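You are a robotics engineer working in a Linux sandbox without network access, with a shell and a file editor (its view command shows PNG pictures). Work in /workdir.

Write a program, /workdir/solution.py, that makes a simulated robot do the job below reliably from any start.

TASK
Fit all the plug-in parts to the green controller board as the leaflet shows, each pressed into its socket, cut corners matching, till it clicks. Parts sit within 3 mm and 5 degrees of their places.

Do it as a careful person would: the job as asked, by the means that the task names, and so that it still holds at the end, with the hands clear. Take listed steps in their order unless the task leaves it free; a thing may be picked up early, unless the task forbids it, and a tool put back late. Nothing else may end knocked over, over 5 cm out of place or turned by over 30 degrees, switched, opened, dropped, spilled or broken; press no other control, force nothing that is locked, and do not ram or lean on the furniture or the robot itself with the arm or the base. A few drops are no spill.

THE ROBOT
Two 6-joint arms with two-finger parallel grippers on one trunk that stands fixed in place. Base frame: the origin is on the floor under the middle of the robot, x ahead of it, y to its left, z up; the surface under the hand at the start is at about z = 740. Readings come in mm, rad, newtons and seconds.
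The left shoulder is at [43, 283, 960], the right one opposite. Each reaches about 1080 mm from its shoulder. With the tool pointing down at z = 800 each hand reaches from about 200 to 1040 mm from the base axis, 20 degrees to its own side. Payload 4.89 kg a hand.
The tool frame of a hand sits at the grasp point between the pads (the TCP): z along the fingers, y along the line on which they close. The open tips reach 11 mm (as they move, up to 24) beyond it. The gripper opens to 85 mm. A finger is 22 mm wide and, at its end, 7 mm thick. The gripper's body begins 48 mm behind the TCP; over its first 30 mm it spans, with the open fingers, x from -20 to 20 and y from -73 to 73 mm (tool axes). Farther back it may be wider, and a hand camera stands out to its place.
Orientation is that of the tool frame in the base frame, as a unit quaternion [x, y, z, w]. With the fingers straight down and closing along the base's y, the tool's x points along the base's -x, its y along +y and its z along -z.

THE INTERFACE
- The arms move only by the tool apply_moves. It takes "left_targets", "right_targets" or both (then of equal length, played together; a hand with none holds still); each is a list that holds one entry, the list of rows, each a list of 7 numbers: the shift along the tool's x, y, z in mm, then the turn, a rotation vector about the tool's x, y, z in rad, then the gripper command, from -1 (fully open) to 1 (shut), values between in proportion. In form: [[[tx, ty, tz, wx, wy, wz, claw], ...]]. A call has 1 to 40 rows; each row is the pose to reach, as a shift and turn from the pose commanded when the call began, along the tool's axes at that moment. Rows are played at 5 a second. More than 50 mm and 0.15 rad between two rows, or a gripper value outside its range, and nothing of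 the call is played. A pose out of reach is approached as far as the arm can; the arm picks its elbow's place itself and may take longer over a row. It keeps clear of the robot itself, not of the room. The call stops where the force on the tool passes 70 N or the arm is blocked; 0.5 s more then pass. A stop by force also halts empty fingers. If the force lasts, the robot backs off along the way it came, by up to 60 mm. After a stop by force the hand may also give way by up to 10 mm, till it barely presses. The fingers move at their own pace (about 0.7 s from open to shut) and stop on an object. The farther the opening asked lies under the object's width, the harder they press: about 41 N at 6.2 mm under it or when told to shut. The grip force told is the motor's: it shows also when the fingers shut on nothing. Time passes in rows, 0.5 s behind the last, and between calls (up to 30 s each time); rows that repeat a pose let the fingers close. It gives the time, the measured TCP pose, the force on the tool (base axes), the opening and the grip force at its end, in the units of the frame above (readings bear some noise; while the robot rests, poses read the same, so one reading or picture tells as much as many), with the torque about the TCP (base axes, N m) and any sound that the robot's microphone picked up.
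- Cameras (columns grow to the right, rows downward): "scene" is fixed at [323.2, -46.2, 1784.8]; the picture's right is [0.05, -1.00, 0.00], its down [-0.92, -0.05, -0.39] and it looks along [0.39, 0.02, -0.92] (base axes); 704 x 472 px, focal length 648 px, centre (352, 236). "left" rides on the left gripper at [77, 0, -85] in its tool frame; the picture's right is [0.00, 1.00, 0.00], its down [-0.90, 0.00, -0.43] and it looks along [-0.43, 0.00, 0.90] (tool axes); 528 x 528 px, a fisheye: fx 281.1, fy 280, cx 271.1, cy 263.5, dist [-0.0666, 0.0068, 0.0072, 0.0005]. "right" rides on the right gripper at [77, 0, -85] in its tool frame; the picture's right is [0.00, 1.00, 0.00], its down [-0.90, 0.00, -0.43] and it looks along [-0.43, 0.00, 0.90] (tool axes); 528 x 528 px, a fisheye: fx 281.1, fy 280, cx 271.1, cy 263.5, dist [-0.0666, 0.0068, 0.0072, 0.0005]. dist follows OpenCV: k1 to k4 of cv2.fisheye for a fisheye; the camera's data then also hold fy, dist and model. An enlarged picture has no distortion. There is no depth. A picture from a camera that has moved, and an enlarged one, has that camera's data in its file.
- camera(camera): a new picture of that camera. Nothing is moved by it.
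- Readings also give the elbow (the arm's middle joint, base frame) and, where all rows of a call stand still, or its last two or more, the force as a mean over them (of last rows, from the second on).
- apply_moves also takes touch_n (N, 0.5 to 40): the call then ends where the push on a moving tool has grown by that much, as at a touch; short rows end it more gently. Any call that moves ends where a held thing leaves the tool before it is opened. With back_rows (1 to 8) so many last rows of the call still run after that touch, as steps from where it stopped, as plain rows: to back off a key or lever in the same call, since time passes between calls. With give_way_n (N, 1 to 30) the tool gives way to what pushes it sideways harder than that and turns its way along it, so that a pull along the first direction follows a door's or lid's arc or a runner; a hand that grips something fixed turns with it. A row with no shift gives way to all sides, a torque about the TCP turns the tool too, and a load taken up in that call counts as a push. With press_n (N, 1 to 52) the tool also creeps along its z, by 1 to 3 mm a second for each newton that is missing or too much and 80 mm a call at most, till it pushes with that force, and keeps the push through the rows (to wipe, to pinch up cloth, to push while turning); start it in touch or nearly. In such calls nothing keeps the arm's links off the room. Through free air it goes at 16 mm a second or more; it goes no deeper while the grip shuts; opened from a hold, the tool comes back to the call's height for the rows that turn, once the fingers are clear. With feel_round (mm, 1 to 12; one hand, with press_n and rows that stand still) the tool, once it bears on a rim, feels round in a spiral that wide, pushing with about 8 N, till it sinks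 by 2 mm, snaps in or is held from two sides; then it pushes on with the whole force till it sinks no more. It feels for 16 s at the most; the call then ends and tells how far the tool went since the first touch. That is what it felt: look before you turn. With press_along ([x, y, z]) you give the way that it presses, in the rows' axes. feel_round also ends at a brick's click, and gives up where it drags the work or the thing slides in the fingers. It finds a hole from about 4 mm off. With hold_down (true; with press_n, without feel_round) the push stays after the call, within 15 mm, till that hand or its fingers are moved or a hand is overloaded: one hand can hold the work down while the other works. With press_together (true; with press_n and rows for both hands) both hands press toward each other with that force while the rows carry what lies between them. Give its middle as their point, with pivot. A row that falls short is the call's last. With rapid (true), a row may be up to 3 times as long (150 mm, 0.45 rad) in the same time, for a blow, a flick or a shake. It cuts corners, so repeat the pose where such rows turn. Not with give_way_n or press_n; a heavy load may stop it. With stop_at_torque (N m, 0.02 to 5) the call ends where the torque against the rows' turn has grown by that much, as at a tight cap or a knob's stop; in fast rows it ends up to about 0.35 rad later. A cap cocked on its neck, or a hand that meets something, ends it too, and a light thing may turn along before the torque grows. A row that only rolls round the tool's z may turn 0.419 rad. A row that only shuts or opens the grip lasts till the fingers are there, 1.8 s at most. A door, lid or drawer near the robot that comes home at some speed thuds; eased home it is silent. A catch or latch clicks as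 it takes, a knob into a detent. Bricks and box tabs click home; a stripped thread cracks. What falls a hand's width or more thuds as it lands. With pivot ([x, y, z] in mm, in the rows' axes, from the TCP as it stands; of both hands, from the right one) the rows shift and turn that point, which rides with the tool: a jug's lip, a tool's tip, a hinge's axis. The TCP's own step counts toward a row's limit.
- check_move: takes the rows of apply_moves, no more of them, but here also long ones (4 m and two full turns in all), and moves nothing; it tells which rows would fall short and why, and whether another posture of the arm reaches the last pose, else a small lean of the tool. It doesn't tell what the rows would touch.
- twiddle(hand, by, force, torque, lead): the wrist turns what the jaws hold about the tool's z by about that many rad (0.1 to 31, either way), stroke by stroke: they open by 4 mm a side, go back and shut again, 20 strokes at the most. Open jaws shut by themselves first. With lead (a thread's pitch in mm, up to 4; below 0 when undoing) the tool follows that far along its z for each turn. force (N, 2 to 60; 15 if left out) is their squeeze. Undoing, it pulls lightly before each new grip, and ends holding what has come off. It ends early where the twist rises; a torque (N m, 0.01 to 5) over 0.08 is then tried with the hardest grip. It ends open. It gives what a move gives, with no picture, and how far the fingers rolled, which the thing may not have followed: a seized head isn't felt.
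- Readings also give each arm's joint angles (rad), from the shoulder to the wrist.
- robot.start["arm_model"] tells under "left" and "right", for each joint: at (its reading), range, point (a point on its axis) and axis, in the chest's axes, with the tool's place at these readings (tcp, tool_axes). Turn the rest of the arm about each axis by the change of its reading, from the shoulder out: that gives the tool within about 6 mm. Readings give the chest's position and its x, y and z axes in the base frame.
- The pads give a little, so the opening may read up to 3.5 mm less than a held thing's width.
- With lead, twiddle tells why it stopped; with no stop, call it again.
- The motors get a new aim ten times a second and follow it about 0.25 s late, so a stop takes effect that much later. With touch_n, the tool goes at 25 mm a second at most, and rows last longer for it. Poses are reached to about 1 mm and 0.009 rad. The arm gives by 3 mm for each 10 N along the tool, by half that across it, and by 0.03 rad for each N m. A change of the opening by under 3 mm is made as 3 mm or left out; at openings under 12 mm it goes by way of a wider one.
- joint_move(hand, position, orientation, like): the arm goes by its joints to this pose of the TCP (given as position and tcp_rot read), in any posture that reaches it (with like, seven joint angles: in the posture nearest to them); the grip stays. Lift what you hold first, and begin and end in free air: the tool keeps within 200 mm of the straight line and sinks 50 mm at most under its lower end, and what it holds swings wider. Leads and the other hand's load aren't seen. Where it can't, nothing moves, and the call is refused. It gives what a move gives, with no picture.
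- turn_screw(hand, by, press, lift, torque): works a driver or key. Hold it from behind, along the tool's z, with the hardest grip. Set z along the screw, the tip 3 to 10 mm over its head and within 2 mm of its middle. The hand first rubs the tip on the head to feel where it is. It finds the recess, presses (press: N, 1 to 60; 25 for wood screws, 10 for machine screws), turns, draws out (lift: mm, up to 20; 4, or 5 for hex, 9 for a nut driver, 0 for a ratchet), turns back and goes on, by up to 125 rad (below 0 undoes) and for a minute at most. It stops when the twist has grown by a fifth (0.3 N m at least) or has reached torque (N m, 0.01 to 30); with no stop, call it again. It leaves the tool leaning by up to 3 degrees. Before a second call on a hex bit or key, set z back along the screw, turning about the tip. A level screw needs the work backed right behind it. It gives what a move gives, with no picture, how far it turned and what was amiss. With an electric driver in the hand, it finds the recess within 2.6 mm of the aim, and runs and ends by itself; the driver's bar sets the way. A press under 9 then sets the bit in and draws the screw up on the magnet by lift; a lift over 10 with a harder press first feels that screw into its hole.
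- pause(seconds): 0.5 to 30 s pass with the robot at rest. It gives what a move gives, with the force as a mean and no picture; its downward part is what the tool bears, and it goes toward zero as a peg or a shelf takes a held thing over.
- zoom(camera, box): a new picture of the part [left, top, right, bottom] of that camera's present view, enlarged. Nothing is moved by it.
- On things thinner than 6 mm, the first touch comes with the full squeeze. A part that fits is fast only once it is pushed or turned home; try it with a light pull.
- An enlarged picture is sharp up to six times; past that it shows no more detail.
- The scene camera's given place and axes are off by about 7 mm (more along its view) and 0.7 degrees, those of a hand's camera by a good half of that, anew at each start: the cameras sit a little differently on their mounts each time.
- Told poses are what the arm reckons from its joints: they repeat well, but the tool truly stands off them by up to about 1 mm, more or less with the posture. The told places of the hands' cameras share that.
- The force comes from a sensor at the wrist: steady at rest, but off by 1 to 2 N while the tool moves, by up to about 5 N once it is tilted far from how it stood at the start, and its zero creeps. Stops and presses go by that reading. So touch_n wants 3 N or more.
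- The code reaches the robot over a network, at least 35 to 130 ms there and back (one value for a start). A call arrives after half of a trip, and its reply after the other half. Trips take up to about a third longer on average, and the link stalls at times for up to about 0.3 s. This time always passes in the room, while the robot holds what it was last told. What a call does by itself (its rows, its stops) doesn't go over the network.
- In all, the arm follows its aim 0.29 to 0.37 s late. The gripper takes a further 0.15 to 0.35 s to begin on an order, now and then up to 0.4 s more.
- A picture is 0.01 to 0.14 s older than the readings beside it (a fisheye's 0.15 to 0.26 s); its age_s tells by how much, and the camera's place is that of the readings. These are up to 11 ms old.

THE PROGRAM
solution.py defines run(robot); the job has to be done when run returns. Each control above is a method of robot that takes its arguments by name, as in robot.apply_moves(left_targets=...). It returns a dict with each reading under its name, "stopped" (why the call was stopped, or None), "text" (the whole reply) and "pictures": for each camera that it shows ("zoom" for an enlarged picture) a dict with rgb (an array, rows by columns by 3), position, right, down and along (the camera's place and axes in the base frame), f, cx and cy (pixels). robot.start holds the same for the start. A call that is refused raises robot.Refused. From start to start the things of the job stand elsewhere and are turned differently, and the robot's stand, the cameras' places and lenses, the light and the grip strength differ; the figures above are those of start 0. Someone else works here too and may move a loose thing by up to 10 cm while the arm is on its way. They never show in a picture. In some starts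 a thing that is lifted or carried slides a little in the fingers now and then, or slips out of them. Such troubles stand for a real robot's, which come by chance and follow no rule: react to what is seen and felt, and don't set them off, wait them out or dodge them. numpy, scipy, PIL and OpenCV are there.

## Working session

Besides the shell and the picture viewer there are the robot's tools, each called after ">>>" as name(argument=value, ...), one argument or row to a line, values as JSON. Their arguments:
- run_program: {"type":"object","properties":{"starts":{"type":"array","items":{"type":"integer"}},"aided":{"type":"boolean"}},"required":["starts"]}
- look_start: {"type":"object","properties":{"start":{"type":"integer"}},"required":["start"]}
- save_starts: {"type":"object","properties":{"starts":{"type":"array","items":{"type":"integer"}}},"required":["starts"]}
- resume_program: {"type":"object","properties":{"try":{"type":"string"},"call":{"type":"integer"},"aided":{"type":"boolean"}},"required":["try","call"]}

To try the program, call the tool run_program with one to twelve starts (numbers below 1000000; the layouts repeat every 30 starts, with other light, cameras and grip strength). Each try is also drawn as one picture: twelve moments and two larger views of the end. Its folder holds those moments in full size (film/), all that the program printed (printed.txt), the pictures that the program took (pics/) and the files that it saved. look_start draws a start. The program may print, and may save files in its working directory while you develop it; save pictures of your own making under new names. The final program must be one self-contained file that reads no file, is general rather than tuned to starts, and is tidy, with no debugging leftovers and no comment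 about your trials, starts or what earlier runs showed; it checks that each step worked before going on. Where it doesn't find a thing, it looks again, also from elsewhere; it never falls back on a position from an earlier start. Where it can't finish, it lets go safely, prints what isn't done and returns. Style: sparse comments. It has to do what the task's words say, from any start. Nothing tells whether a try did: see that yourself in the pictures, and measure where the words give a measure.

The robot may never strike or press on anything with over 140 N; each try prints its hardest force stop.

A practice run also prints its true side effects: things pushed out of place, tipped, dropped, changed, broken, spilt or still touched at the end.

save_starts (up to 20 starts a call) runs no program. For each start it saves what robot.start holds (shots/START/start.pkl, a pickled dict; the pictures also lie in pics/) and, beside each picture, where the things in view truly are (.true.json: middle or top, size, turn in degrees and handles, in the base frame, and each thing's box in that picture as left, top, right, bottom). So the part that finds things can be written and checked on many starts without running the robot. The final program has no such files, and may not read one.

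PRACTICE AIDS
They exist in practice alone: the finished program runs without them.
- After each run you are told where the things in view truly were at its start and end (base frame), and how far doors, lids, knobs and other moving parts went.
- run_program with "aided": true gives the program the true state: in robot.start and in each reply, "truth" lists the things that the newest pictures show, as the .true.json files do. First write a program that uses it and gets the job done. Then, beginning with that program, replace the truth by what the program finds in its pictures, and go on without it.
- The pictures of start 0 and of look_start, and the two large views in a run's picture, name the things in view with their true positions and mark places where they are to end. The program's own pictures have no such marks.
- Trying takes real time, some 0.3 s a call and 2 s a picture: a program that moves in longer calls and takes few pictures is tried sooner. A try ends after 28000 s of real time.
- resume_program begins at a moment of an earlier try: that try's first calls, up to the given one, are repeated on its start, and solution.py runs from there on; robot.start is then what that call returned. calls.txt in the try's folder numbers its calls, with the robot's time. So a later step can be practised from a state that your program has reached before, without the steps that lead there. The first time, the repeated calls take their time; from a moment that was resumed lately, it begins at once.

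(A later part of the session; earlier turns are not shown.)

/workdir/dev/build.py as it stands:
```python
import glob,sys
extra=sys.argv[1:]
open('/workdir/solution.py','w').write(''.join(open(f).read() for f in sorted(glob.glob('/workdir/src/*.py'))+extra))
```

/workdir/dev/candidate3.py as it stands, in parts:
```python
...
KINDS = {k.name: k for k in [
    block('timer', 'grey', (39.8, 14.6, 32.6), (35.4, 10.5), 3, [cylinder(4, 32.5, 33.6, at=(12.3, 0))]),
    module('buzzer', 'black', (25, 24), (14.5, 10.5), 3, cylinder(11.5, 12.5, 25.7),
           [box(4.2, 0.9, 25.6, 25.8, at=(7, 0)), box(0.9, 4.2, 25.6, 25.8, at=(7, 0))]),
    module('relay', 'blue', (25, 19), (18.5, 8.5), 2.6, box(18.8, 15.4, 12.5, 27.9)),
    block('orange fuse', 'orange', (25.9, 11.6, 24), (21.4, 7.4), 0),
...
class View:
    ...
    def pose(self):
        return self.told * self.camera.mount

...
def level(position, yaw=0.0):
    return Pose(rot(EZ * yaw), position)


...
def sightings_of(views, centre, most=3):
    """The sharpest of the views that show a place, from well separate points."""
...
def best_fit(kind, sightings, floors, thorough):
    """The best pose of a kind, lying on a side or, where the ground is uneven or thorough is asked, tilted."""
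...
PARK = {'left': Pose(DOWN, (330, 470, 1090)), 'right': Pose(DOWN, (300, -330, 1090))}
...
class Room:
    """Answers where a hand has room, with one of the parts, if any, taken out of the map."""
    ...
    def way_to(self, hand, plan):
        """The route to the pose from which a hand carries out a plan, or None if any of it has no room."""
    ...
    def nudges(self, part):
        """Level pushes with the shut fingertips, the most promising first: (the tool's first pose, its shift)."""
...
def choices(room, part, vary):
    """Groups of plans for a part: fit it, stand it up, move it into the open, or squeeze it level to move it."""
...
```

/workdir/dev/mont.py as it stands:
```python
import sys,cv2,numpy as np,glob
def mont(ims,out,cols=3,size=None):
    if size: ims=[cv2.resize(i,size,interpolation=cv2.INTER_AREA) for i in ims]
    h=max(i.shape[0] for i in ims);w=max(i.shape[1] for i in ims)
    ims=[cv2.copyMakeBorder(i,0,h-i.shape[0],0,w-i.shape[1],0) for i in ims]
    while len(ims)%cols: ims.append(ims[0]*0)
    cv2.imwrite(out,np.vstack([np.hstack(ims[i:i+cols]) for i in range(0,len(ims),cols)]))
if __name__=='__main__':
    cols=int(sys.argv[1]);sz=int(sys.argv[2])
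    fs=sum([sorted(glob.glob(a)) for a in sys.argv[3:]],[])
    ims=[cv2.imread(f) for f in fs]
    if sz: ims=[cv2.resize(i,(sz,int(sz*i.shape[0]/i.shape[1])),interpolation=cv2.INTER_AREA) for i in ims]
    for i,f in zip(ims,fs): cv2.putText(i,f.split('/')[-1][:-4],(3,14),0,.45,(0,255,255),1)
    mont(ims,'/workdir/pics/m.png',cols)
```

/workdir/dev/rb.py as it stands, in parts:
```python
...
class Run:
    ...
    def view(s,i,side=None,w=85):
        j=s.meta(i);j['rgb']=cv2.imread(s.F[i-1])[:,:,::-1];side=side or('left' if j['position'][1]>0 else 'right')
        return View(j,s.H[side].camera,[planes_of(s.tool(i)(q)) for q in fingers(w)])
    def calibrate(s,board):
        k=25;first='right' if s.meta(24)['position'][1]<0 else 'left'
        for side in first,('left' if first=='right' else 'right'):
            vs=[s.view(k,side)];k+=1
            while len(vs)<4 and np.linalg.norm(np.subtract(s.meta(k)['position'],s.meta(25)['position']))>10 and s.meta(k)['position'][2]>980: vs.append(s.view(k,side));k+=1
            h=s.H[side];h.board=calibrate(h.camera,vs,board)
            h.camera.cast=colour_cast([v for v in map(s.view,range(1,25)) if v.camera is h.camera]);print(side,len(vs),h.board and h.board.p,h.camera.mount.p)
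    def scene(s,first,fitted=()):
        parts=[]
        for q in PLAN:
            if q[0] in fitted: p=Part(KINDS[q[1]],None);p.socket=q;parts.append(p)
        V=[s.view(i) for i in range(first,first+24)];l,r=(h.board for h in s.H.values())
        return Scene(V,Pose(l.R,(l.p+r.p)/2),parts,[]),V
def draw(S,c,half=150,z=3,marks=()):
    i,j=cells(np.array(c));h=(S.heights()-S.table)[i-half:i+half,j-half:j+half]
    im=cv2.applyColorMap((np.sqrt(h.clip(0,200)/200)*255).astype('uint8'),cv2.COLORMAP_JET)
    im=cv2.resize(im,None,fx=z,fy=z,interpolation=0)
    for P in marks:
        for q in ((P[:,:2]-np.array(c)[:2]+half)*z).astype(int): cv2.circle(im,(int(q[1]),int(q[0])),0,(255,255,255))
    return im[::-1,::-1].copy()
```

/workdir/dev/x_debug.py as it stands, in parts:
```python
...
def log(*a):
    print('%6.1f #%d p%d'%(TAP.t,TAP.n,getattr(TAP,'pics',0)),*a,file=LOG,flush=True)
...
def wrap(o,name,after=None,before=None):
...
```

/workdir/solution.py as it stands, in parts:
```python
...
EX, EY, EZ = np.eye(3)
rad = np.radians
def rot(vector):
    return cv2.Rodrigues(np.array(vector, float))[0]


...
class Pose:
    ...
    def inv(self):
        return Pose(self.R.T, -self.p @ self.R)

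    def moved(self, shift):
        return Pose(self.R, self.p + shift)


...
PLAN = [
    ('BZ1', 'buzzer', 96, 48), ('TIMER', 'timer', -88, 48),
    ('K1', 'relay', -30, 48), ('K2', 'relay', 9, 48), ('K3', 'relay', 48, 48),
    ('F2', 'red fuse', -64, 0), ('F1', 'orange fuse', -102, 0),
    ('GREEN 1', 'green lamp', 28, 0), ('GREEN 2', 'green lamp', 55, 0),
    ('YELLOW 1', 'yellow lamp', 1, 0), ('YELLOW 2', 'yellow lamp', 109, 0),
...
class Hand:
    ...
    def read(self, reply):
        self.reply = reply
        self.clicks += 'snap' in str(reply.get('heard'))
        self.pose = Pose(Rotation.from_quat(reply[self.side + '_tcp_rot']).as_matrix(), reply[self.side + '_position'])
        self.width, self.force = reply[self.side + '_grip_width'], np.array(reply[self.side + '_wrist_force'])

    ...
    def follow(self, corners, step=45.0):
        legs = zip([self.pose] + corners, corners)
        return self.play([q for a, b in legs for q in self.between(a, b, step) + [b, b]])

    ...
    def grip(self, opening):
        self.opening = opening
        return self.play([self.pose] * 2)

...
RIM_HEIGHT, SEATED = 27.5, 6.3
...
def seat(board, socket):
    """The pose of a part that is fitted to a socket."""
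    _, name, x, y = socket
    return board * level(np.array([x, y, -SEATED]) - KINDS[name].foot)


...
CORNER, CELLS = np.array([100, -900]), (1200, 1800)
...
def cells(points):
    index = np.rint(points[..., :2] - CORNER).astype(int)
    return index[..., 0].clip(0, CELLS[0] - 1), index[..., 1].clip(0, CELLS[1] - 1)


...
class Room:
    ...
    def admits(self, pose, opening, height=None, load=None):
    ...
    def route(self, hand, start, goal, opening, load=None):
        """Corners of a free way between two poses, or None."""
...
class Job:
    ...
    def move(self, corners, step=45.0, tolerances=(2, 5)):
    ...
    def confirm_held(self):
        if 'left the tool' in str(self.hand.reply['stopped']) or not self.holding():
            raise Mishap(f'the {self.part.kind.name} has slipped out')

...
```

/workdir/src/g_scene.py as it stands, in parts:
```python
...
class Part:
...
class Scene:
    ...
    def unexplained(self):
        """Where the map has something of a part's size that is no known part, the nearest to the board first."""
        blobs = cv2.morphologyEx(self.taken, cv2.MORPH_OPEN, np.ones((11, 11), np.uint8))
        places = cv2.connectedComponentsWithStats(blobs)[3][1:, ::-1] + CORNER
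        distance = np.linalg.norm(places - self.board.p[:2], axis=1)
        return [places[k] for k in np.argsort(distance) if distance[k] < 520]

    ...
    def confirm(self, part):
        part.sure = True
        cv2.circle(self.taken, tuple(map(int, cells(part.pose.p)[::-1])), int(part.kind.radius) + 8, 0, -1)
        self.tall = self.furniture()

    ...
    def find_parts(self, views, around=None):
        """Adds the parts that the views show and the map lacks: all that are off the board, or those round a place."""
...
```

```bash
cd /workdir/dev; export OMP_NUM_THREADS=1 OPENBLAS_NUM_THREADS=1; cat lib.py; cat > t35.py <<'E'
from rb import *
R=Run('056_start14013');R.calibrate(level([662,-90,767.5],-np.pi/2))
S,V=R.scene(147,('BZ1','TIMER','K1','K2'))
print('unexplained',np.round(S.unexplained()))
t=time.time();S.find_parts(V);print(time.time()-t)
for p in S.parts: print(p.kind.name,p.pose.p.round(),p.sure,p.socket and p.socket[0])
k=KINDS['relay'];vs=[R.view(i,'right',0) for i in(233,234)]
f=best_fit(k,sightings_of(vs,np.array([829,-66,750.])),np.array([S.table]),True);print(f.pose.p,f.pose.R,f.quality,'far x',f.pose(k.corners)[:,0].max())
c=[p for p in S.parts if p.kind is k and not p.socket]
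if not c: c=[Part(k,f.pose)];S.parts+=c
p=c[0];p.pose=f.pose
if not p.sure: S.confirm(p)
for h in R.H.values(): h.pose=PARK[h.side]
room=Room(S,p)
print([ (len(g),sum(room.way_to(R.H['right'],q) is not None for q in g[:10])) for g in choices(room,p,0)],[(b.p.round(),s.round()) for b,s in room.nudges(p)[:3]])
cv2.imwrite('/workdir/pics/m.png',draw(S,p.pose.p,marks=[p.pose(k.corners)]))
E
time python3 t35.py
```

```text
import glob,pickle,sys,time
sys.path.insert(0,'/workdir/dev')
for f in sorted(glob.glob('/workdir/src/*.py')): exec(compile(open(f).read(),f,'exec'))
from mont import mont
from dat import load
np.set_printoptions(precision=2,suppress=True,linewidth=170)
class Fake:
    def __init__(s,start): s.start=start
def views_of(D,H):
    for d in D:
        d['v']=View(d['pic'],H[d['side']].camera,[planes_of(Pose(d['R'],d['p'])(s)) for s in fingers(d.get('w',85))])
def dataset(f):
    D=load(f);st=D[0].get('start') or pickle.load(open('/workdir/shots/%s/start.pkl'%f.split('start')[-1].split('/')[0],'rb'))
    H={s:Hand(Fake(st),s) for s in('left','right')};views_of(D,H);return D,H
def tpose(t): return Pose(rot([0,0,rad(t['yaw'])])@rot([rad(t['tilt']),0,0]),t['centre'])
def tkind(t):
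    return [k for k in KINDS if all(w in t['name'] for w in k.split())][0]
def ready(f):
    D,H=dataset(f'/workdir/runs/{f}/data.pkl')
    for s,h in H.items():
        V=[d['v'] for d in D if d['tag']=='board' and d['side']==s]
        sc,b=match_board(V[0],level([620,0,767.5],-np.pi/2),200,[0],2.0)
        h.board,ok=calibrate(h.camera,V,b,.3)
        if not ok: print('cal bad',f,s)
        c=np.vstack([chroma(v.log[::6,::6]).reshape(-1,3) for v in [d['v'] for d in D if d['tag']=='survey' and d['side']==s]])
        k=(c[:,1]-c[:,0]>.3)&(c[:,1]>0);h.camera.cast=np.median(c[k,:2],0)-[-.30,.19]
    T=D[0].get('all') or D[0]['start']['truth']
    return D,H,T
def perr(k,F,T):
    a=[np.degrees(np.linalg.norm(rotvec(F.R.T@T.R@S))) for S in (np.eye(3),HALF_TURN.R)]
    return np.linalg.norm(F.p-T.p).round(1),round(min(a),1),'FLIP' if a[1]<a[0] and k.keyed else ''
def overlay(v,k,F,half=None,size=240):
    im=np.clip(np.exp(v.log)-20,0,255).astype('uint8')[:,:,::-1].copy();u=v.project(F.p);h=half or 32/v.pixel_size(F.p);s=size/2/h
    M=np.array([[s,0,size/2-s*u[0]],[0,s,size/2-s*u[1]]]);im=cv2.warpAffine(im,M,(size,size),flags=cv2.INTER_CUBIC)
    if k is not None:
        for q in (v.project(edges_in(v,k,F)[0])*s+M[:,2]).round().astype(int):
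            if 0<=q.min() and q.max()<size: im[q[1],q[0]]=(255,0,255)
    return im
import os,hashlib
_h=hashlib.md5(open('/workdir/src/b_models.py','rb').read()).hexdigest()[:6];_f=f'/tmp/sights_{_h}.pkl'
if not os.path.exists(_f): pickle.dump({n:sights(k) for n,k in KINDS.items()},open(_f,'wb'))
_S=pickle.load(open(_f,"rb"));_sights=sights;sights=lambda k:_S.get(k.name) or _sights(k)
def scene_of(n):
    P,d,b=pickle.load(open(f'/tmp/scene_start{n}.pkl','rb'));S=Scene.__new__(Scene);S.__dict__.update(d);S.board=Pose(*b);S.parts=[Part(KINDS[k],Pose(R,p)) for k,R,p in P]
    st=pickle.load(open(f'/workdir/shots/{n}/start.pkl','rb'));H=[Hand(Fake(st),s) for s in('left','right')];H[0].other,H[1].other=H[1],H[0]
    return S,H
import json
def run_view(folder,i,mount=None):
    F=[f for f in sorted(glob.glob(f'/workdir/runs/{folder}/pics/*zoom.png'),key=lambda f:int(f.split('/')[-1].split('_')[0]))]
    j=json.load(open(F[i-1][:-4]+'.json'));j['rgb']=cv2.imread(F[i-1])[:,:,::-1]
    class C: pass
    C.mount=mount or Pose(np.eye(3),np.zeros(3));C.cast=np.zeros(2)
    return j,C
left 3 [660.88 -89.85 767.51] [ 0.21 -3.39  2.68]
right 4 [662.48 -89.92 767.51] [1.38 4.25 2.67]
unexplained [[ 526. -152.]
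 [ 835.  -68.]
 [ 538. -236.]
 [ 562.  158.]
 [ 488. -300.]
 [ 592. -382.]
 [ 556.  214.]
 [ 850.  214.]
 [ 631.  318.]
 [ 829.  299.]
 [ 738. -513.]
 [ 712.  370.]
 [ 714.  414.]]
49.19339156150818
buzzer [ 710. -186.  774.] False BZ1
timer [710.  -2. 778.] False TIMER
relay [710. -60. 775.] False K1
relay [710. -99. 775.] False K2
red fuse [ 692. -324.  753.] True None
red lamp [ 486. -296.  748.] True None
red lamp [845. 213. 748.] True None
orange terminal [700. 101. 754.] True None
orange fuse [630. 317. 746.] True None
yellow lamp [ 742. -453.  753.] True None
yellow lamp [823. 296. 748.] True None
green terminal [ 525. -152.  748.] True None
green terminal [559. 157. 748.] True None
green lamp [553. 211. 748.] True None
green lamp [ 736. -511.  748.] True None
coding block [ 592. -382.  747.] True None
grey terminal [ 539. -235.  748.] True None
[829.65 -66.77 749.94] [[-0.53 -0.38  0.76]
 [ 0.85 -0.23  0.48]
 [-0.01  0.9   0.44]] 0.9766816812551681 far x 848.1313503428607
[(0, 0), (13, 10), (0, 0)] [(array([830., -38., 777.]), array([ -0., -56.,   0.])), (array([830., -94., 777.]), array([ 0., 56.,  0.])), (array([823., -41., 777.]), array([  6., -23.,   0.]))]
real	1m20.422s
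user	1m17.448s
sys	0m2.493s
```

```bash
cd /workdir/dev; cat x_debug.py; cat ../src/b_models.py
```

```text
# ---- development tracing
import pickle,time,traceback
np.set_printoptions(precision=1,suppress=True,linewidth=200)
LIMIT=4200
class Tap:
    def __init__(s,r): s.r=r;s.start=r.start;s.t=0;s.n=0;s.Refused=r.Refused;s.truth={};s.pics=0
    def __getattr__(s,n):
        def f(**kw):
            r=getattr(s.r,n)(**kw);s.n+=1
            s.t=r.get('time',s.t)
            if s.t>LIMIT: raise KeyboardInterrupt
            if n=='zoom': s.pics=getattr(s,'pics',0)+1
            if r.get('truth'): s.truth=r['truth']
            if r.get('heard') or (r.get('stopped') and 'as much as was asked' not in r['stopped'] and 'sank' not in r['stopped']): log('   !',r.get('heard'),str(r.get('stopped'))[:150],{k:v for k,v in kw.items() if k in('press_n','touch_n')})
            if 'out of reach' in r['text']: log('   ! SHORT',r['text'][r['text'].index('out of reach'):][:130].split('\n')[0])
            return r
        return f
LOG=open('log.txt','w')
def log(*a):
    print('%6.1f #%d p%d'%(TAP.t,TAP.n,getattr(TAP,'pics',0)),*a,file=LOG,flush=True)
def vs_truth(kind,pose):
    T=[t for t in TAP.truth if all(w in t['name'] for w in kind.name.split())]
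    if not T: return ''
    t=min(T,key=lambda t:np.linalg.norm(pose.p-t['centre']))
    return 'err %s tilt %s/%.0f'%(pose.p-t['centre'],t.get('tilt'),np.degrees(angle(pose.R[:,2],EZ)))
def wrap(o,name,after=None,before=None):
    g=isinstance(o,dict);f=o[name] if g else getattr(o,name)
    def w(*a,**k):
        t=time.process_time()
        if before: before(*a)
        r=f(*a,**k)
        if after: after(r,time.process_time()-t,*a)
        return r
    o.__setitem__(name,w) if g else setattr(o,name,w)
LAST={}
def keepfit(r,t,s,*a):
    LAST['fit']=s
wrap(Fit,'__init__',keepfit)
def q(f): return 'e%.2f c%.2f'%(f.edge_share,f.colour_share)
wrap(globals(),'best_fit',lambda r,t,*a:LAST.update(best=r))
wrap(globals(),'calibrate',lambda r,t,c,V,*a:log('calib',len(V),r and r.p,bool(r),c.mount.p,np.degrees(rotvec(c.mount.R))))
wrap(globals(),'track_board',lambda r,t,v,b,*a:log('  track',r[0].p-b.p,'%.2f deg share %.2f'%(np.degrees(rotvec(r[0].R@b.R.T)[2]),r[1])))
def true_in_hand():
    k,tool,held=JOB.part.kind,JOB.hand.pose,JOB.grasp.pose.inv()
    T=[x for x in TAP.truth if all(w in x['name'] for w in k.name.split())];T=T and min(T,key=lambda x:np.linalg.norm(tool(held.p)-x['centre']))
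    return T,('true %s tilt %s/%.0f'%(tool.inv()(np.array(T['centre'],float))-held.p,T['tilt'],np.degrees(angle((tool*held).R[:,2],EZ))) if T else '')
def held_log(r,t,S,v):
    tool,held=JOB.hand.pose,JOB.grasp.pose.inv();T,tr=true_in_hand()
    g=lambda m:'g%.2f'%S.agreement(v.told*S.tool_in_view*m,v)
    log('  hold','MOVED' if r else 'same',g(level([0,0,0])),*(('->',g(r),r(held.p)-held.p,'%.0f'%np.degrees(rotvec(r.R))[1]) if r else ()),tr,'w%.1f'%JOB.hand.width)
    pickle.dump(dict(kind=JOB.part.kind.name,tool=(tool.R,tool.p),held=(held.R,held.p),pic=TAP.pics,ref=LAST['ref'],truth=T,mount=(v.camera.mount.R,v.camera.mount.p),cast=v.camera.cast,width=JOB.hand.width,t=TAP.t),HOLDS);HOLDS.flush()
HOLDS=open('holds.pkl','wb')
wrap(Snapshot,'slip',held_log)
wrap(Snapshot,'__init__',lambda r,t,s,*a:(LAST.update(ref=TAP.pics),log('  snap w%.0f'%s.weights.sum(),true_in_hand()[1])))
def keepjob(s,*a):
    global JOB
    JOB=s
wrap(Job,'__init__',None,keepjob)
wrap(globals(),'key_side',lambda r,t,f,S,e:log('examine',f.kind.name,r.p,'up',r.R[2],q(f),len(S),'moved',r.p-e.p,'flip' if (r.R*e.R).sum()<1 else '',vs_truth(f.kind,r)))
wrap(Job,'table_height',lambda r,t,s:log('table',s.hand.side,'%.2f'%r))
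wrap(Job,'survey',lambda r,t,s:log('survey cpu %.0f'%t,len(s.scene.parts),'lack',[k.name for k in KINDS.values() if s.scene.lacking(k)],'weak',[(p.kind.name,p.pose.p.round()) for p in s.scene.parts if not p.sure]))
wrap(Job,'search_round',lambda r,t,s,p:log('search cpu %.0f'%t,p,'lack',[k.name for k in KINDS.values() if s.scene.lacking(k)],'weak',[(p.kind.name,p.pose.p.round()) for p in s.scene.parts if not p.sure]))
wrap(Job,'plan',lambda r,t,s,p:log('plan',r[0].side,'fit' if r[1].up is None else 'stand' if r[1].up[2]>.9 else 'shift',p.pose.p,'w%.1f f%.0f gap%.0f lean%.0f'%(r[1].grasp.width,r[1].grasp.firmness,r[1].opening-r[1].grasp.span,np.degrees(leaning(r[1].tool.R))),'dn' if r[1].tool.R[2,0]<0 else 'up','cpu %.1f'%t))
wrap(Job,'nudge',lambda r,t,s,p:log('NUDGE cpu %.0f'%t,p.pose.p))
wrap(Job,'last_look',lambda r,t,s,p:log('  last',*((q(LAST['fit']),p.part.pose.p-LAST['p'],vs_truth(p.part.kind,p.part.pose)) if LAST['fit'] else ('hidden',))),lambda s,p:LAST.update(p=p.part.pose.p,fit=None))
wrap(Job,'finish',lambda r,t,s,k:log('  seated',s.part.clicked,q(LAST['fit']),LAST['fit'].pose.p-s.part.pose.p,vs_truth(s.part.kind,s.part.pose)))
wrap(Job,'take',lambda r,t,s,p,c:log('  took w%.1f'%s.hand.width))
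wrap(Job,'line_up',lambda r,t,s,k:LAST.update(rim=r))
wrap(Job,'enter',lambda r,t,s,*a:log('  enter',r,s.hand.pose.p-LAST['rim'].p))
wrap(Job,'doubt',lambda r,t,s,p:log('DOUBT',p.kind.name,p.pose.p,p.sure,q(LAST['best'])))
wrap(Job,'fill',None,lambda s,k:k[0] in s.fitted or log('=====',k[0]))
wrap(Job,'recover',None,lambda s:log('RECOVER',str(sys.exc_info()[1]),*[n+' '+q(LAST[n]) for n in('fit','best') if LAST.get(n)]))
wrap(Hand,'feel',lambda r,t,s,*a:log('  feel',r[0],'%.1f'%r[1],s.force))
wrap(Hand,'press',lambda r,t,s,f,*a:log('  press',f[0],s.pose.p-LAST['pp'],s.force),lambda s,*a:LAST.update(pp=s.pose.p))
import sys
_run=run
def run(robot):
    global TAP
    TAP=Tap(robot)
    try: _run(TAP)
    except BaseException: traceback.print_exc(file=LOG);traceback.print_exc(limit=-2);LOG.flush()
    import resource;log('end cpu %.0f mem %d'%(time.process_time(),resource.getrusage(0).ru_maxrss/1000))
wrap(globals(),'reads_backward',lambda r,t,*a:r and log('  BACKWARD'))
class Kind(Shape):
    """A plug-in part. Its frame: origin in the middle, z up when fitted, cut corners toward +y."""

    def __init__(self, name, foot, cut, solids, marks):
        drop = EZ * max(v[:, 2].max() for _, v in solids) / 2
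        super().__init__([(m, v - drop) for m, v in solids], [('mark', v - drop) for v in marks])
        self.name, self.keyed = name, cut > 0
        self.rim = outline(foot[0] + 5.2, foot[1] + 5.2, cut and cut + 1.55)
        self.material = np.array([MATERIALS.index(m) for m, _ in solids])
        self.colour, self.round = solids[-1][0], len(solids[-1][1]) > 8
        self.foot = -drop
        self.shoulder = self.solids[-1][1][:, 2].min()
        self.rests = self.resting_normals()
        self.radius = np.linalg.norm(self.corners, axis=1).max()

    def resting_normals(self):
        """For each side of the part, its up direction when it lies on that side."""
        planes = planes_of(self.corners)
        rests = []
        for down in (-EY, EY, -EX, EX, -EZ, EZ):
            reach = planes[:, :3] @ down
            rests.append(-planes[np.argmin(np.where(reach > 0.01, -planes[:, 3] / np.maximum(reach, 0.01), np.inf)), :3])
        return rests


def block(name, colour, size, foot, cut, marks=()):
    solids = [(colour, plug(*foot, cut)), (colour, box(*size[:2], PLUG, size[2]))]
    return Kind(name, foot, cut, solids, marks)


def terminal(name, colour, ways):
    width = 7.6 * ways
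    screws = [cylinder(2.7, 23.9, 24.2, at=(7.6 * (i + 0.5) - width / 2, 0)) for i in range(ways)]
    return block(name, colour, (width, 14.8, 24), (width - 4.5, 10.5), 3, screws)


def module(name, colour, pcb, foot, cut, body, marks=()):
    solids = [('cream', plug(*foot, cut)), ('cream', box(foot[0] + 4.5, foot[1] + 4.3, PLUG, 11)),
              ('pcb', box(*pcb, 11, 12.5)), (colour, body)]
    return Kind(name, foot, cut, solids, marks)


def lamp(colour):
    return module(colour + ' lamp', colour, (17, 16), (10.5, 8.5), 2.6, dome(7.3, 12.5, 31.5))


# For each material: the two ends of its range of log(R/G), log(B/G), a tolerance, and limits of its log brightness.
TINTS = {
    'table': ((-0.27, 0.17), (-0.35, 0.21), 0.08, 3.5, 6), 'grey': ((0, 0), (-0.04, 0.03), 0.09, 4.3, 6),
    'white': ((0.02, -0.02), (-0.03, 0.02), 0.09, 4.7, 6), 'black': ((0, 0), (-0.05, 0.03), 0.12, 0, 4.9),
    'cream': ((0, -0.04), (-0.04, -0.14), 0.11, 4.3, 6), 'pcb': ((-0.22, -0.1), (-0.85, -0.5), 0.17, 0, 5.3),
    'green': ((-0.32, -0.24), (-1.3, -0.85), 0.2, 3.8, 6), 'red': ((0.45, -0.03), (1.5, -0.1), 0.2, 0, 6),
    'orange': ((0.3, -0.3), (0.72, -0.9), 0.17, 0, 6), 'yellow': ((0.1, -0.5), (0.22, -2), 0.17, 0, 6),
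    'blue': ((-0.22, 0.38), (-0.55, 0.7), 0.15, 0, 6)}
MATERIALS = list(TINTS)
PLUG = 7.0
KINDS = {k.name: k for k in [
    block('timer', 'grey', (39.8, 14.6, 32.6), (35.4, 10.5), 3, [cylinder(4, 32.5, 33.6, at=(12.3, 0))]),
    module('buzzer', 'black', (25, 24), (14.5, 10.5), 3, cylinder(11.5, 12.5, 25.7),
           [box(4.2, 0.9, 25.6, 25.8, at=(7, 0)), box(0.9, 4.2, 25.6, 25.8, at=(7, 0))]),
    module('relay', 'blue', (25, 19), (18.5, 8.5), 2.6, box(18.8, 15.4, 12.5, 27.9)),
    block('orange fuse', 'orange', (25.9, 11.6, 24), (21.4, 7.4), 0),
    block('red fuse', 'red', (25.9, 11.6, 24), (21.4, 7.4), 0),
    lamp('red'), lamp('yellow'), lamp('green'),
    block('coding block', 'white', (14.9, 12.6, 24.9), (10.5, 8.5), 0),
    terminal('orange terminal', 'orange', 2), terminal('grey terminal', 'grey', 4), terminal('green terminal', 'green', 3)]}

# Not a part, but much like the coding block.
LEAD_PLUG = Kind('lead plug', (10, 10.4), 0, [
    ('white', plug(10, 10.4, 0, 9.6)), ('white', stack((circle(4.3), 28.8), (circle(2.9), 39.2))), ('white', box(13.4, 14, 9.6, 28.8))], [])

# On top of the parts without cut corners: the text, its width and height, and whether it is light (1) or dark (-1).
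LETTERING = {'red fuse': ('10 A', 14.6, 5.4, 1), 'orange fuse': ('5 A', 14.6, 7.0, 1), 'coding block': ('CODE', 12.0, 3.4, -1)}

# The leaflet's steps in order: socket label, part, and the socket's place on the board
# (x to the right, y toward the cut corners, z = 0 at the sockets' rims).
PLAN = [
    ('BZ1', 'buzzer', 96, 48), ('TIMER', 'timer', -88, 48),
    ('K1', 'relay', -30, 48), ('K2', 'relay', 9, 48), ('K3', 'relay', 48, 48),
    ('F2', 'red fuse', -64, 0), ('F1', 'orange fuse', -102, 0),
    ('GREEN 1', 'green lamp', 28, 0), ('GREEN 2', 'green lamp', 55, 0),
    ('YELLOW 1', 'yellow lamp', 1, 0), ('YELLOW 2', 'yellow lamp', 109, 0),
    ('RED 1', 'red lamp', -26, 0), ('RED 2', 'red lamp', 82, 0),
    ('CALL KEYS', 'grey terminal', 6, -48), ('12 V IN', 'orange terminal', -34, -48), ('CODE', 'coding block', -106, -48),
    ('OUT A', 'green terminal', 54, -48), ('OUT B', 'green terminal', 98, -48)]
```

View /workdir/pics/m.png

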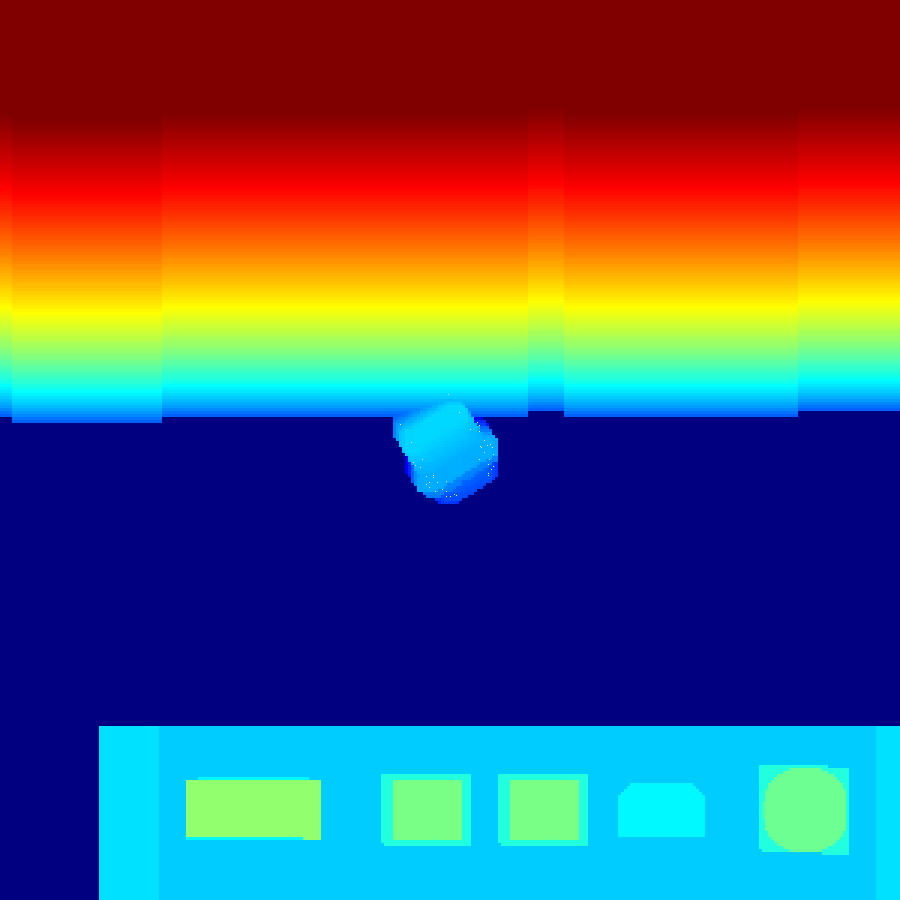

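View /workdir/runs/056_start14013/film.png

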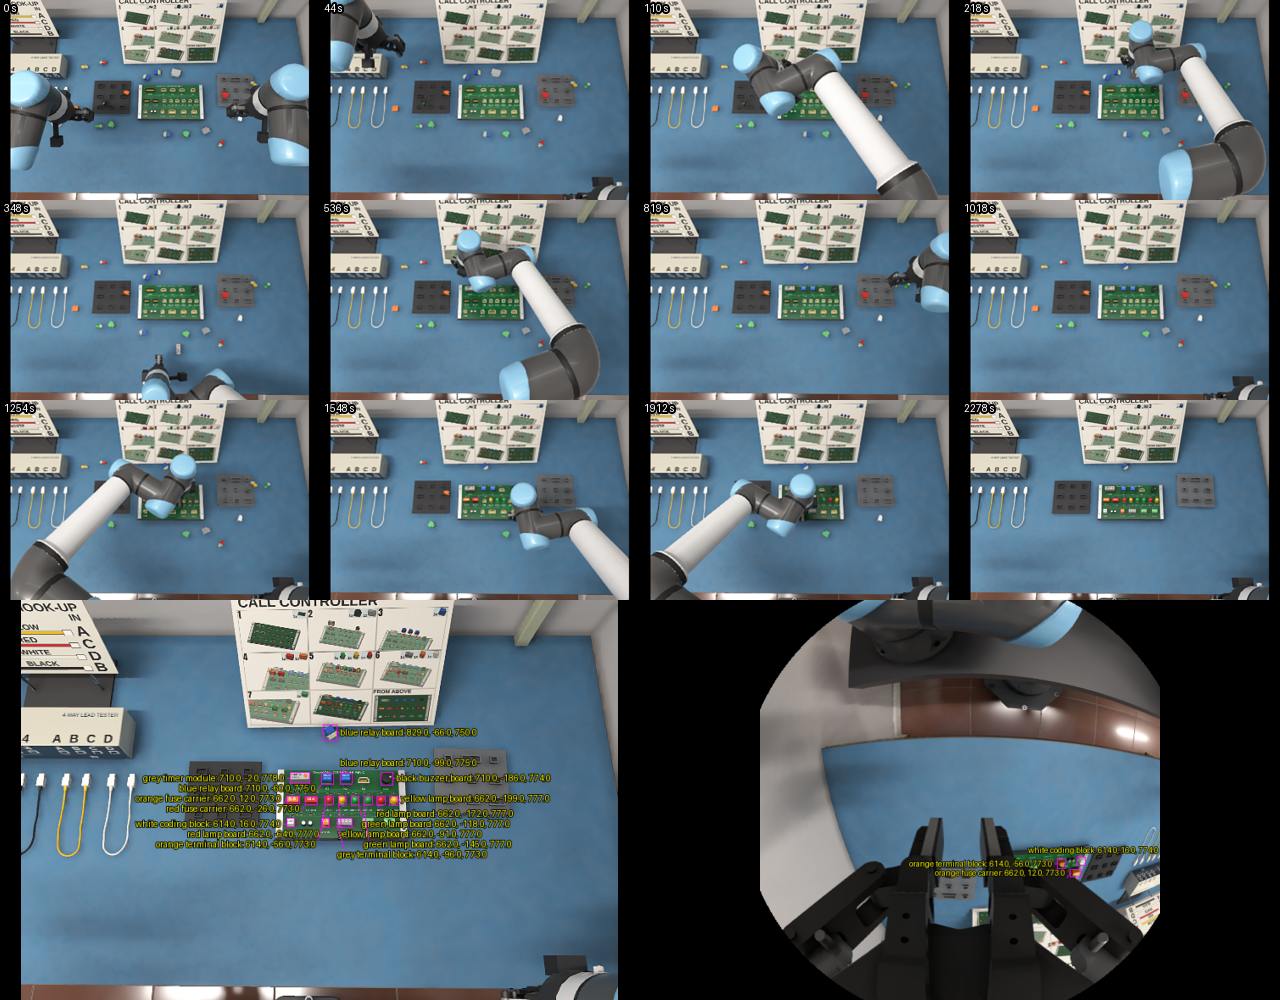

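```bash
cd /workdir; cat > dev/x_drop2.py <<'E'

# ---- development: lets parts go in awkward places, once for most sockets
LIMIT=9000
DONE=set()
def drop2(s,socket):
    if socket[0] in DONE: return
    DONE.add(socket[0]);h=s.hand;S=s.scene;room=s.room()
    g=np.random.default_rng([int(S.board.p[0]),int(abs(S.board.p[1])),PLAN.index(socket)])
    mode=g.choice(['leaflet','leaflet','route','edge','leads','none','none'])
    if mode=='none': return
    for _ in range(12):
        if mode=='leaflet':
            y=S.board.p[1]+g.uniform(-170,170);col=S.tall[:,cells(np.array([0,y]))[1]]
            spot=np.array([np.argmax(col>0)+CORNER[0]-g.uniform(14,26),y,S.table])
        elif mode=='edge':
            spot=S.board(np.array([g.choice([-1,1])*g.uniform(140,175),g.uniform(-70,70),-RIM_HEIGHT]))
        elif mode=='leads':
            spot=np.array([S.board.p[0]+g.uniform(-60,150),S.board.p[1]+g.uniform(380,470),S.table])
        else:
            spot=s.part.pose.p+(seat(h.board,socket).p-s.part.pose.p)*g.uniform(.1,.9);spot[2]=S.table
        R=rot(EZ*g.uniform(-1.5,1.5))@rot(EY*-rad(g.uniform(0,30))*(mode=='leaflet'))@h.pose.R
        goal=Pose(R,spot+EZ*25-R@s.grasp.pose.inv().p)
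        above=next((q for q in (goal.moved(EZ*k) for k in range(0,200,8)) if room.admits(q,s.grasp.width+15,room.passable,s.load)),None)
        corners=above and room.route(h,h.pose,above,s.grasp.width,s.load)
        if corners:
            s.move(corners);log('DROP',mode,s.part.kind.name,h.pose(s.grasp.pose.inv().p))
            h.grip(s.grasp.width+15);h.follow([h.pose.moved(EZ*40)]);h.grip(0);s.confirm_held()
wrap(Job,'line_up',None,drop2)
E
python3 dev/build.py dev/x_debug.py dev/x_drop2.py; python3 -c "import ast;ast.parse(open('solution.py').read())"
```

```text
(no output)
```

>>> run_program(
  starts=[313,307],
  aided=true,
)

```text
start 313: the program ran to its end; ended at 3432 s after 1897 calls; force stops 0; side effects: none; picture: runs/057_start313/film.png
truly, at the start (base frame, mm): grey timer module middle [492.0, -87.0, 747.0], turned -109.0 degrees; blue relay board middle [370.0, -110.0, 749.0], turned 33.0 degrees; blue relay board middle [789.0, 278.0, 749.0], turned -138.0 degrees; blue relay board middle [737.0, 59.0, 749.0], turned -174.0 degrees; black buzzer board middle [633.0, 415.0, 753.0], turned -46.0 degrees; orange fuse carrier middle [769.0, 371.0, 746.0], turned 47.0 degrees; red fuse carrier middle [730.0, -65.0, 746.0], turned 124.0 degrees; red lamp board middle [732.0, 123.0, 748.0], turned -33.0 degrees; yellow lamp board middle [729.0, -286.0, 748.0], turned 121.0 degrees; green lamp board middle [732.0, 234.0, 748.0], turned 94.0 degrees; green lamp board middle [547.0, -224.0, 748.0], turned 161.0 degrees; red lamp board middle [569.0, -288.0, 755.0], turned 179.0 degrees; yellow lamp board middle [517.0, 382.0, 748.0], turned 80.0 degrees; white coding block middle [401.0, -360.0, 746.0], turned -136.0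 degrees; orange terminal block middle [511.0, 271.0, 747.0], turned 123.0 degrees; grey terminal block middle [742.0, -365.0, 747.0], turned 121.0 degrees
truly, at the end (base frame, mm): grey timer module middle [660.0, 98.0, 778.0], turned -90.0 degrees; blue relay board middle [660.0, 40.0, 775.0], turned -90.0 degrees; blue relay board middle [660.0, -38.0, 775.0], turned -90.0 degrees; blue relay board middle [660.0, 1.0, 775.0], turned -90.0 degrees; black buzzer board middle [660.0, -86.0, 774.0], turned -90.0 degrees; orange fuse carrier middle [612.0, 112.0, 773.0], turned -90.0 degrees; red fuse carrier middle [612.0, 74.0, 773.0], turned -90.0 degrees; red lamp board middle [612.0, 36.0, 777.0], turned -90.0 degrees; yellow lamp board middle [612.0, -99.0, 777.0], turned -90.0 degrees; green lamp board middle [612.0, -18.0, 777.0], turned -90.0 degrees; green lamp board middle [798.0, -92.0, 748.0], turned 107.0 degrees; red lamp board middle [612.0, -72.0, 777.0], turned -90.0 degrees; yellow lamp board middle [612.0, 9.0, 777.0], turned -90.0 degrees; white coding block middle [564.0, 116.0, 774.0], turned -90.0 degrees; orange terminal block middle [564.0, 44.0, 773.0], turned -90.0 degrees; grey terminal block middle [564.0, 4.0, 773.0], turned -89.0 degrees
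BZ1: the buzzer has slipped out
TIMER: the timer has slipped out
K2: the relay has slipped out
K3: the relay has slipped out
F1: the orange fuse has slipped out
GREEN 1: the green lamp has slipped out
GREEN 1: no room to take the green lamp
GREEN 1: no room to take the green lamp
GREEN 1: no room to take the green lamp
GREEN 2: no room to take the green lamp
GREEN 2: no room to take the green lamp
GREEN 2: no room to take the green lamp
GREEN 2: no room to take the green lamp
GREEN 2: no room to take the green lamp
GREEN 2: no room to take the green lamp
GREEN 2: no room to take the green lamp
GREEN 2: no room to take the green lamp
GREEN 2: no room to take the green lamp
GREEN 2: no room to take the green lamp
GREEN 2: no room to take the green lamp
GREEN 2: no room to take the green lamp
YELLOW 2: the yellow lamp has slipped out
RED 1: the red lamp has slipped out
RED 2: the red lamp has slipped out
12 V IN: the orange terminal has slipped out
OUT B: the green terminal has slipped out
GREEN 2: no room to take the green lamp
GREEN 2: no room to take the green lamp
GREEN 2: no room to take the green lamp
GREEN 2: no room to take the green lamp
GREEN 2: no room to take the green lamp
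GREEN 2: no room to take the green lamp
GREEN 2: no room to take the green lamp
GREEN 2: no room to take the green lamp
GREEN 2: no room to take the green lamp
GREEN 2: no room to take the green lamp
GREEN 2: no room to take the green lamp
GREEN 2: no room to take the green lamp
Not done: GREEN 2

start 307: the program ran to its end; ended at 3255 s after 1839 calls; force stops 0; side effects: none; picture: runs/057_start307/film.png
truly, at the start (base frame, mm): grey timer module middle [848.0, -206.0, 747.0], turned -177.0 degrees; blue relay board middle [648.0, -394.0, 749.0], turned 115.0 degrees; blue relay board middle [465.0, 45.0, 749.0], turned -34.0 degrees; blue relay board middle [394.0, 162.0, 749.0], turned -113.0 degrees; black buzzer board middle [578.0, 296.0, 760.0], turned 60.0 degrees; orange fuse carrier middle [737.0, 393.0, 746.0], turned -95.0 degrees; red fuse carrier middle [474.0, -191.0, 746.0], turned -15.0 degrees; red lamp board middle [518.0, 371.0, 748.0], turned -24.0 degrees; yellow lamp board middle [750.0, -224.0, 748.0], turned -146.0 degrees; green lamp board middle [708.0, 285.0, 755.0], turned -103.0 degrees; green lamp board middle [614.0, -155.0, 749.0], turned 180.0 degrees; red lamp board middle [548.0, -187.0, 749.0], turned 56.0 degrees; yellow lamp board middle [725.0, 198.0, 750.0], turned 111.0 degrees; white coding block middle [683.0, -240.0, 762.0], turned 114.0 degrees; orange terminal block middle [508.0, 274.0, 747.0], turned 157.0 degrees; grey terminal block middle [786.0, -283.0, 747.0], turned -121.0 degrees
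truly, at the end (base frame, mm): grey timer module middle [660.0, 98.0, 777.0], turned -89.0 degrees; blue relay board middle [660.0, -38.0, 775.0], turned -90.0 degrees; blue relay board middle [660.0, 40.0, 775.0], turned -90.0 degrees; blue relay board middle [660.0, 1.0, 775.0], turned -90.0 degrees; black buzzer board middle [660.0, -86.0, 774.0], turned -92.0 degrees; orange fuse carrier middle [612.0, 112.0, 773.0], turned -91.0 degrees; red fuse carrier middle [612.0, 74.0, 773.0], turned -90.0 degrees; red lamp board middle [612.0, -72.0, 777.0], turned -90.0 degrees; yellow lamp board middle [612.0, -99.0, 777.0], turned -89.0 degrees; green lamp board middle [801.0, 160.0, 748.0], turned 7.0 degrees; green lamp board middle [612.0, -18.0, 777.0], turned -90.0 degrees; red lamp board middle [612.0, 36.0, 777.0], turned -90.0 degrees; yellow lamp board middle [612.0, 9.0, 777.0], turned -90.0 degrees; white coding block middle [564.0, 116.0, 774.0], turned -89.0 degrees; orange terminal block middle [564.0, 44.0, 773.0], turned -90.0 degrees; grey terminal block middle [564.0, 4.0, 773.0], turned -90.0 degrees
BZ1: the buzzer has slipped out
TIMER: the timer has slipped out
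K2: the relay has slipped out
F1: the orange fuse has slipped out
GREEN 1: the green lamp has slipped out
GREEN 2: the green lamp has slipped out
GREEN 2: no room to take the green lamp
GREEN 2: no room to take the green lamp
GREEN 2: no room to take the green lamp
GREEN 2: no room to take the green lamp
GREEN 2: no room to take the green lamp
GREEN 2: no room to take the green lamp
GREEN 2: no room to take the green lamp
GREEN 2: no room to take the green lamp
GREEN 2: no room to take the green lamp
GREEN 2: no room to take the green lamp
GREEN 2: no room to take the green lamp
YELLOW 2: the yellow lamp has slipped out
RED 1: the red lamp has slipped out
RED 2: the red lamp has slipped out
12 V IN: the orange terminal has slipped out
OUT B: the green terminal has slipped out
OUT B: the green terminal has shifted in the fingers
GREEN 2: no room to take the green lamp
GREEN 2: no room to take the green lamp
GREEN 2: no room to take the green lamp
GREEN 2: no room to take the green lamp
GREEN 2: no room to take the green lamp
GREEN 2: no room to take the green lamp
GREEN 2: no room to take the green lamp
GREEN 2: no room to take the green lamp
GREEN 2: no room to take the green lamp
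GREEN 2: no room to take the green lamp
GREEN 2: no room to take the green lamp
GREEN 2: no room to take the green lamp
Not done: GREEN 2
```

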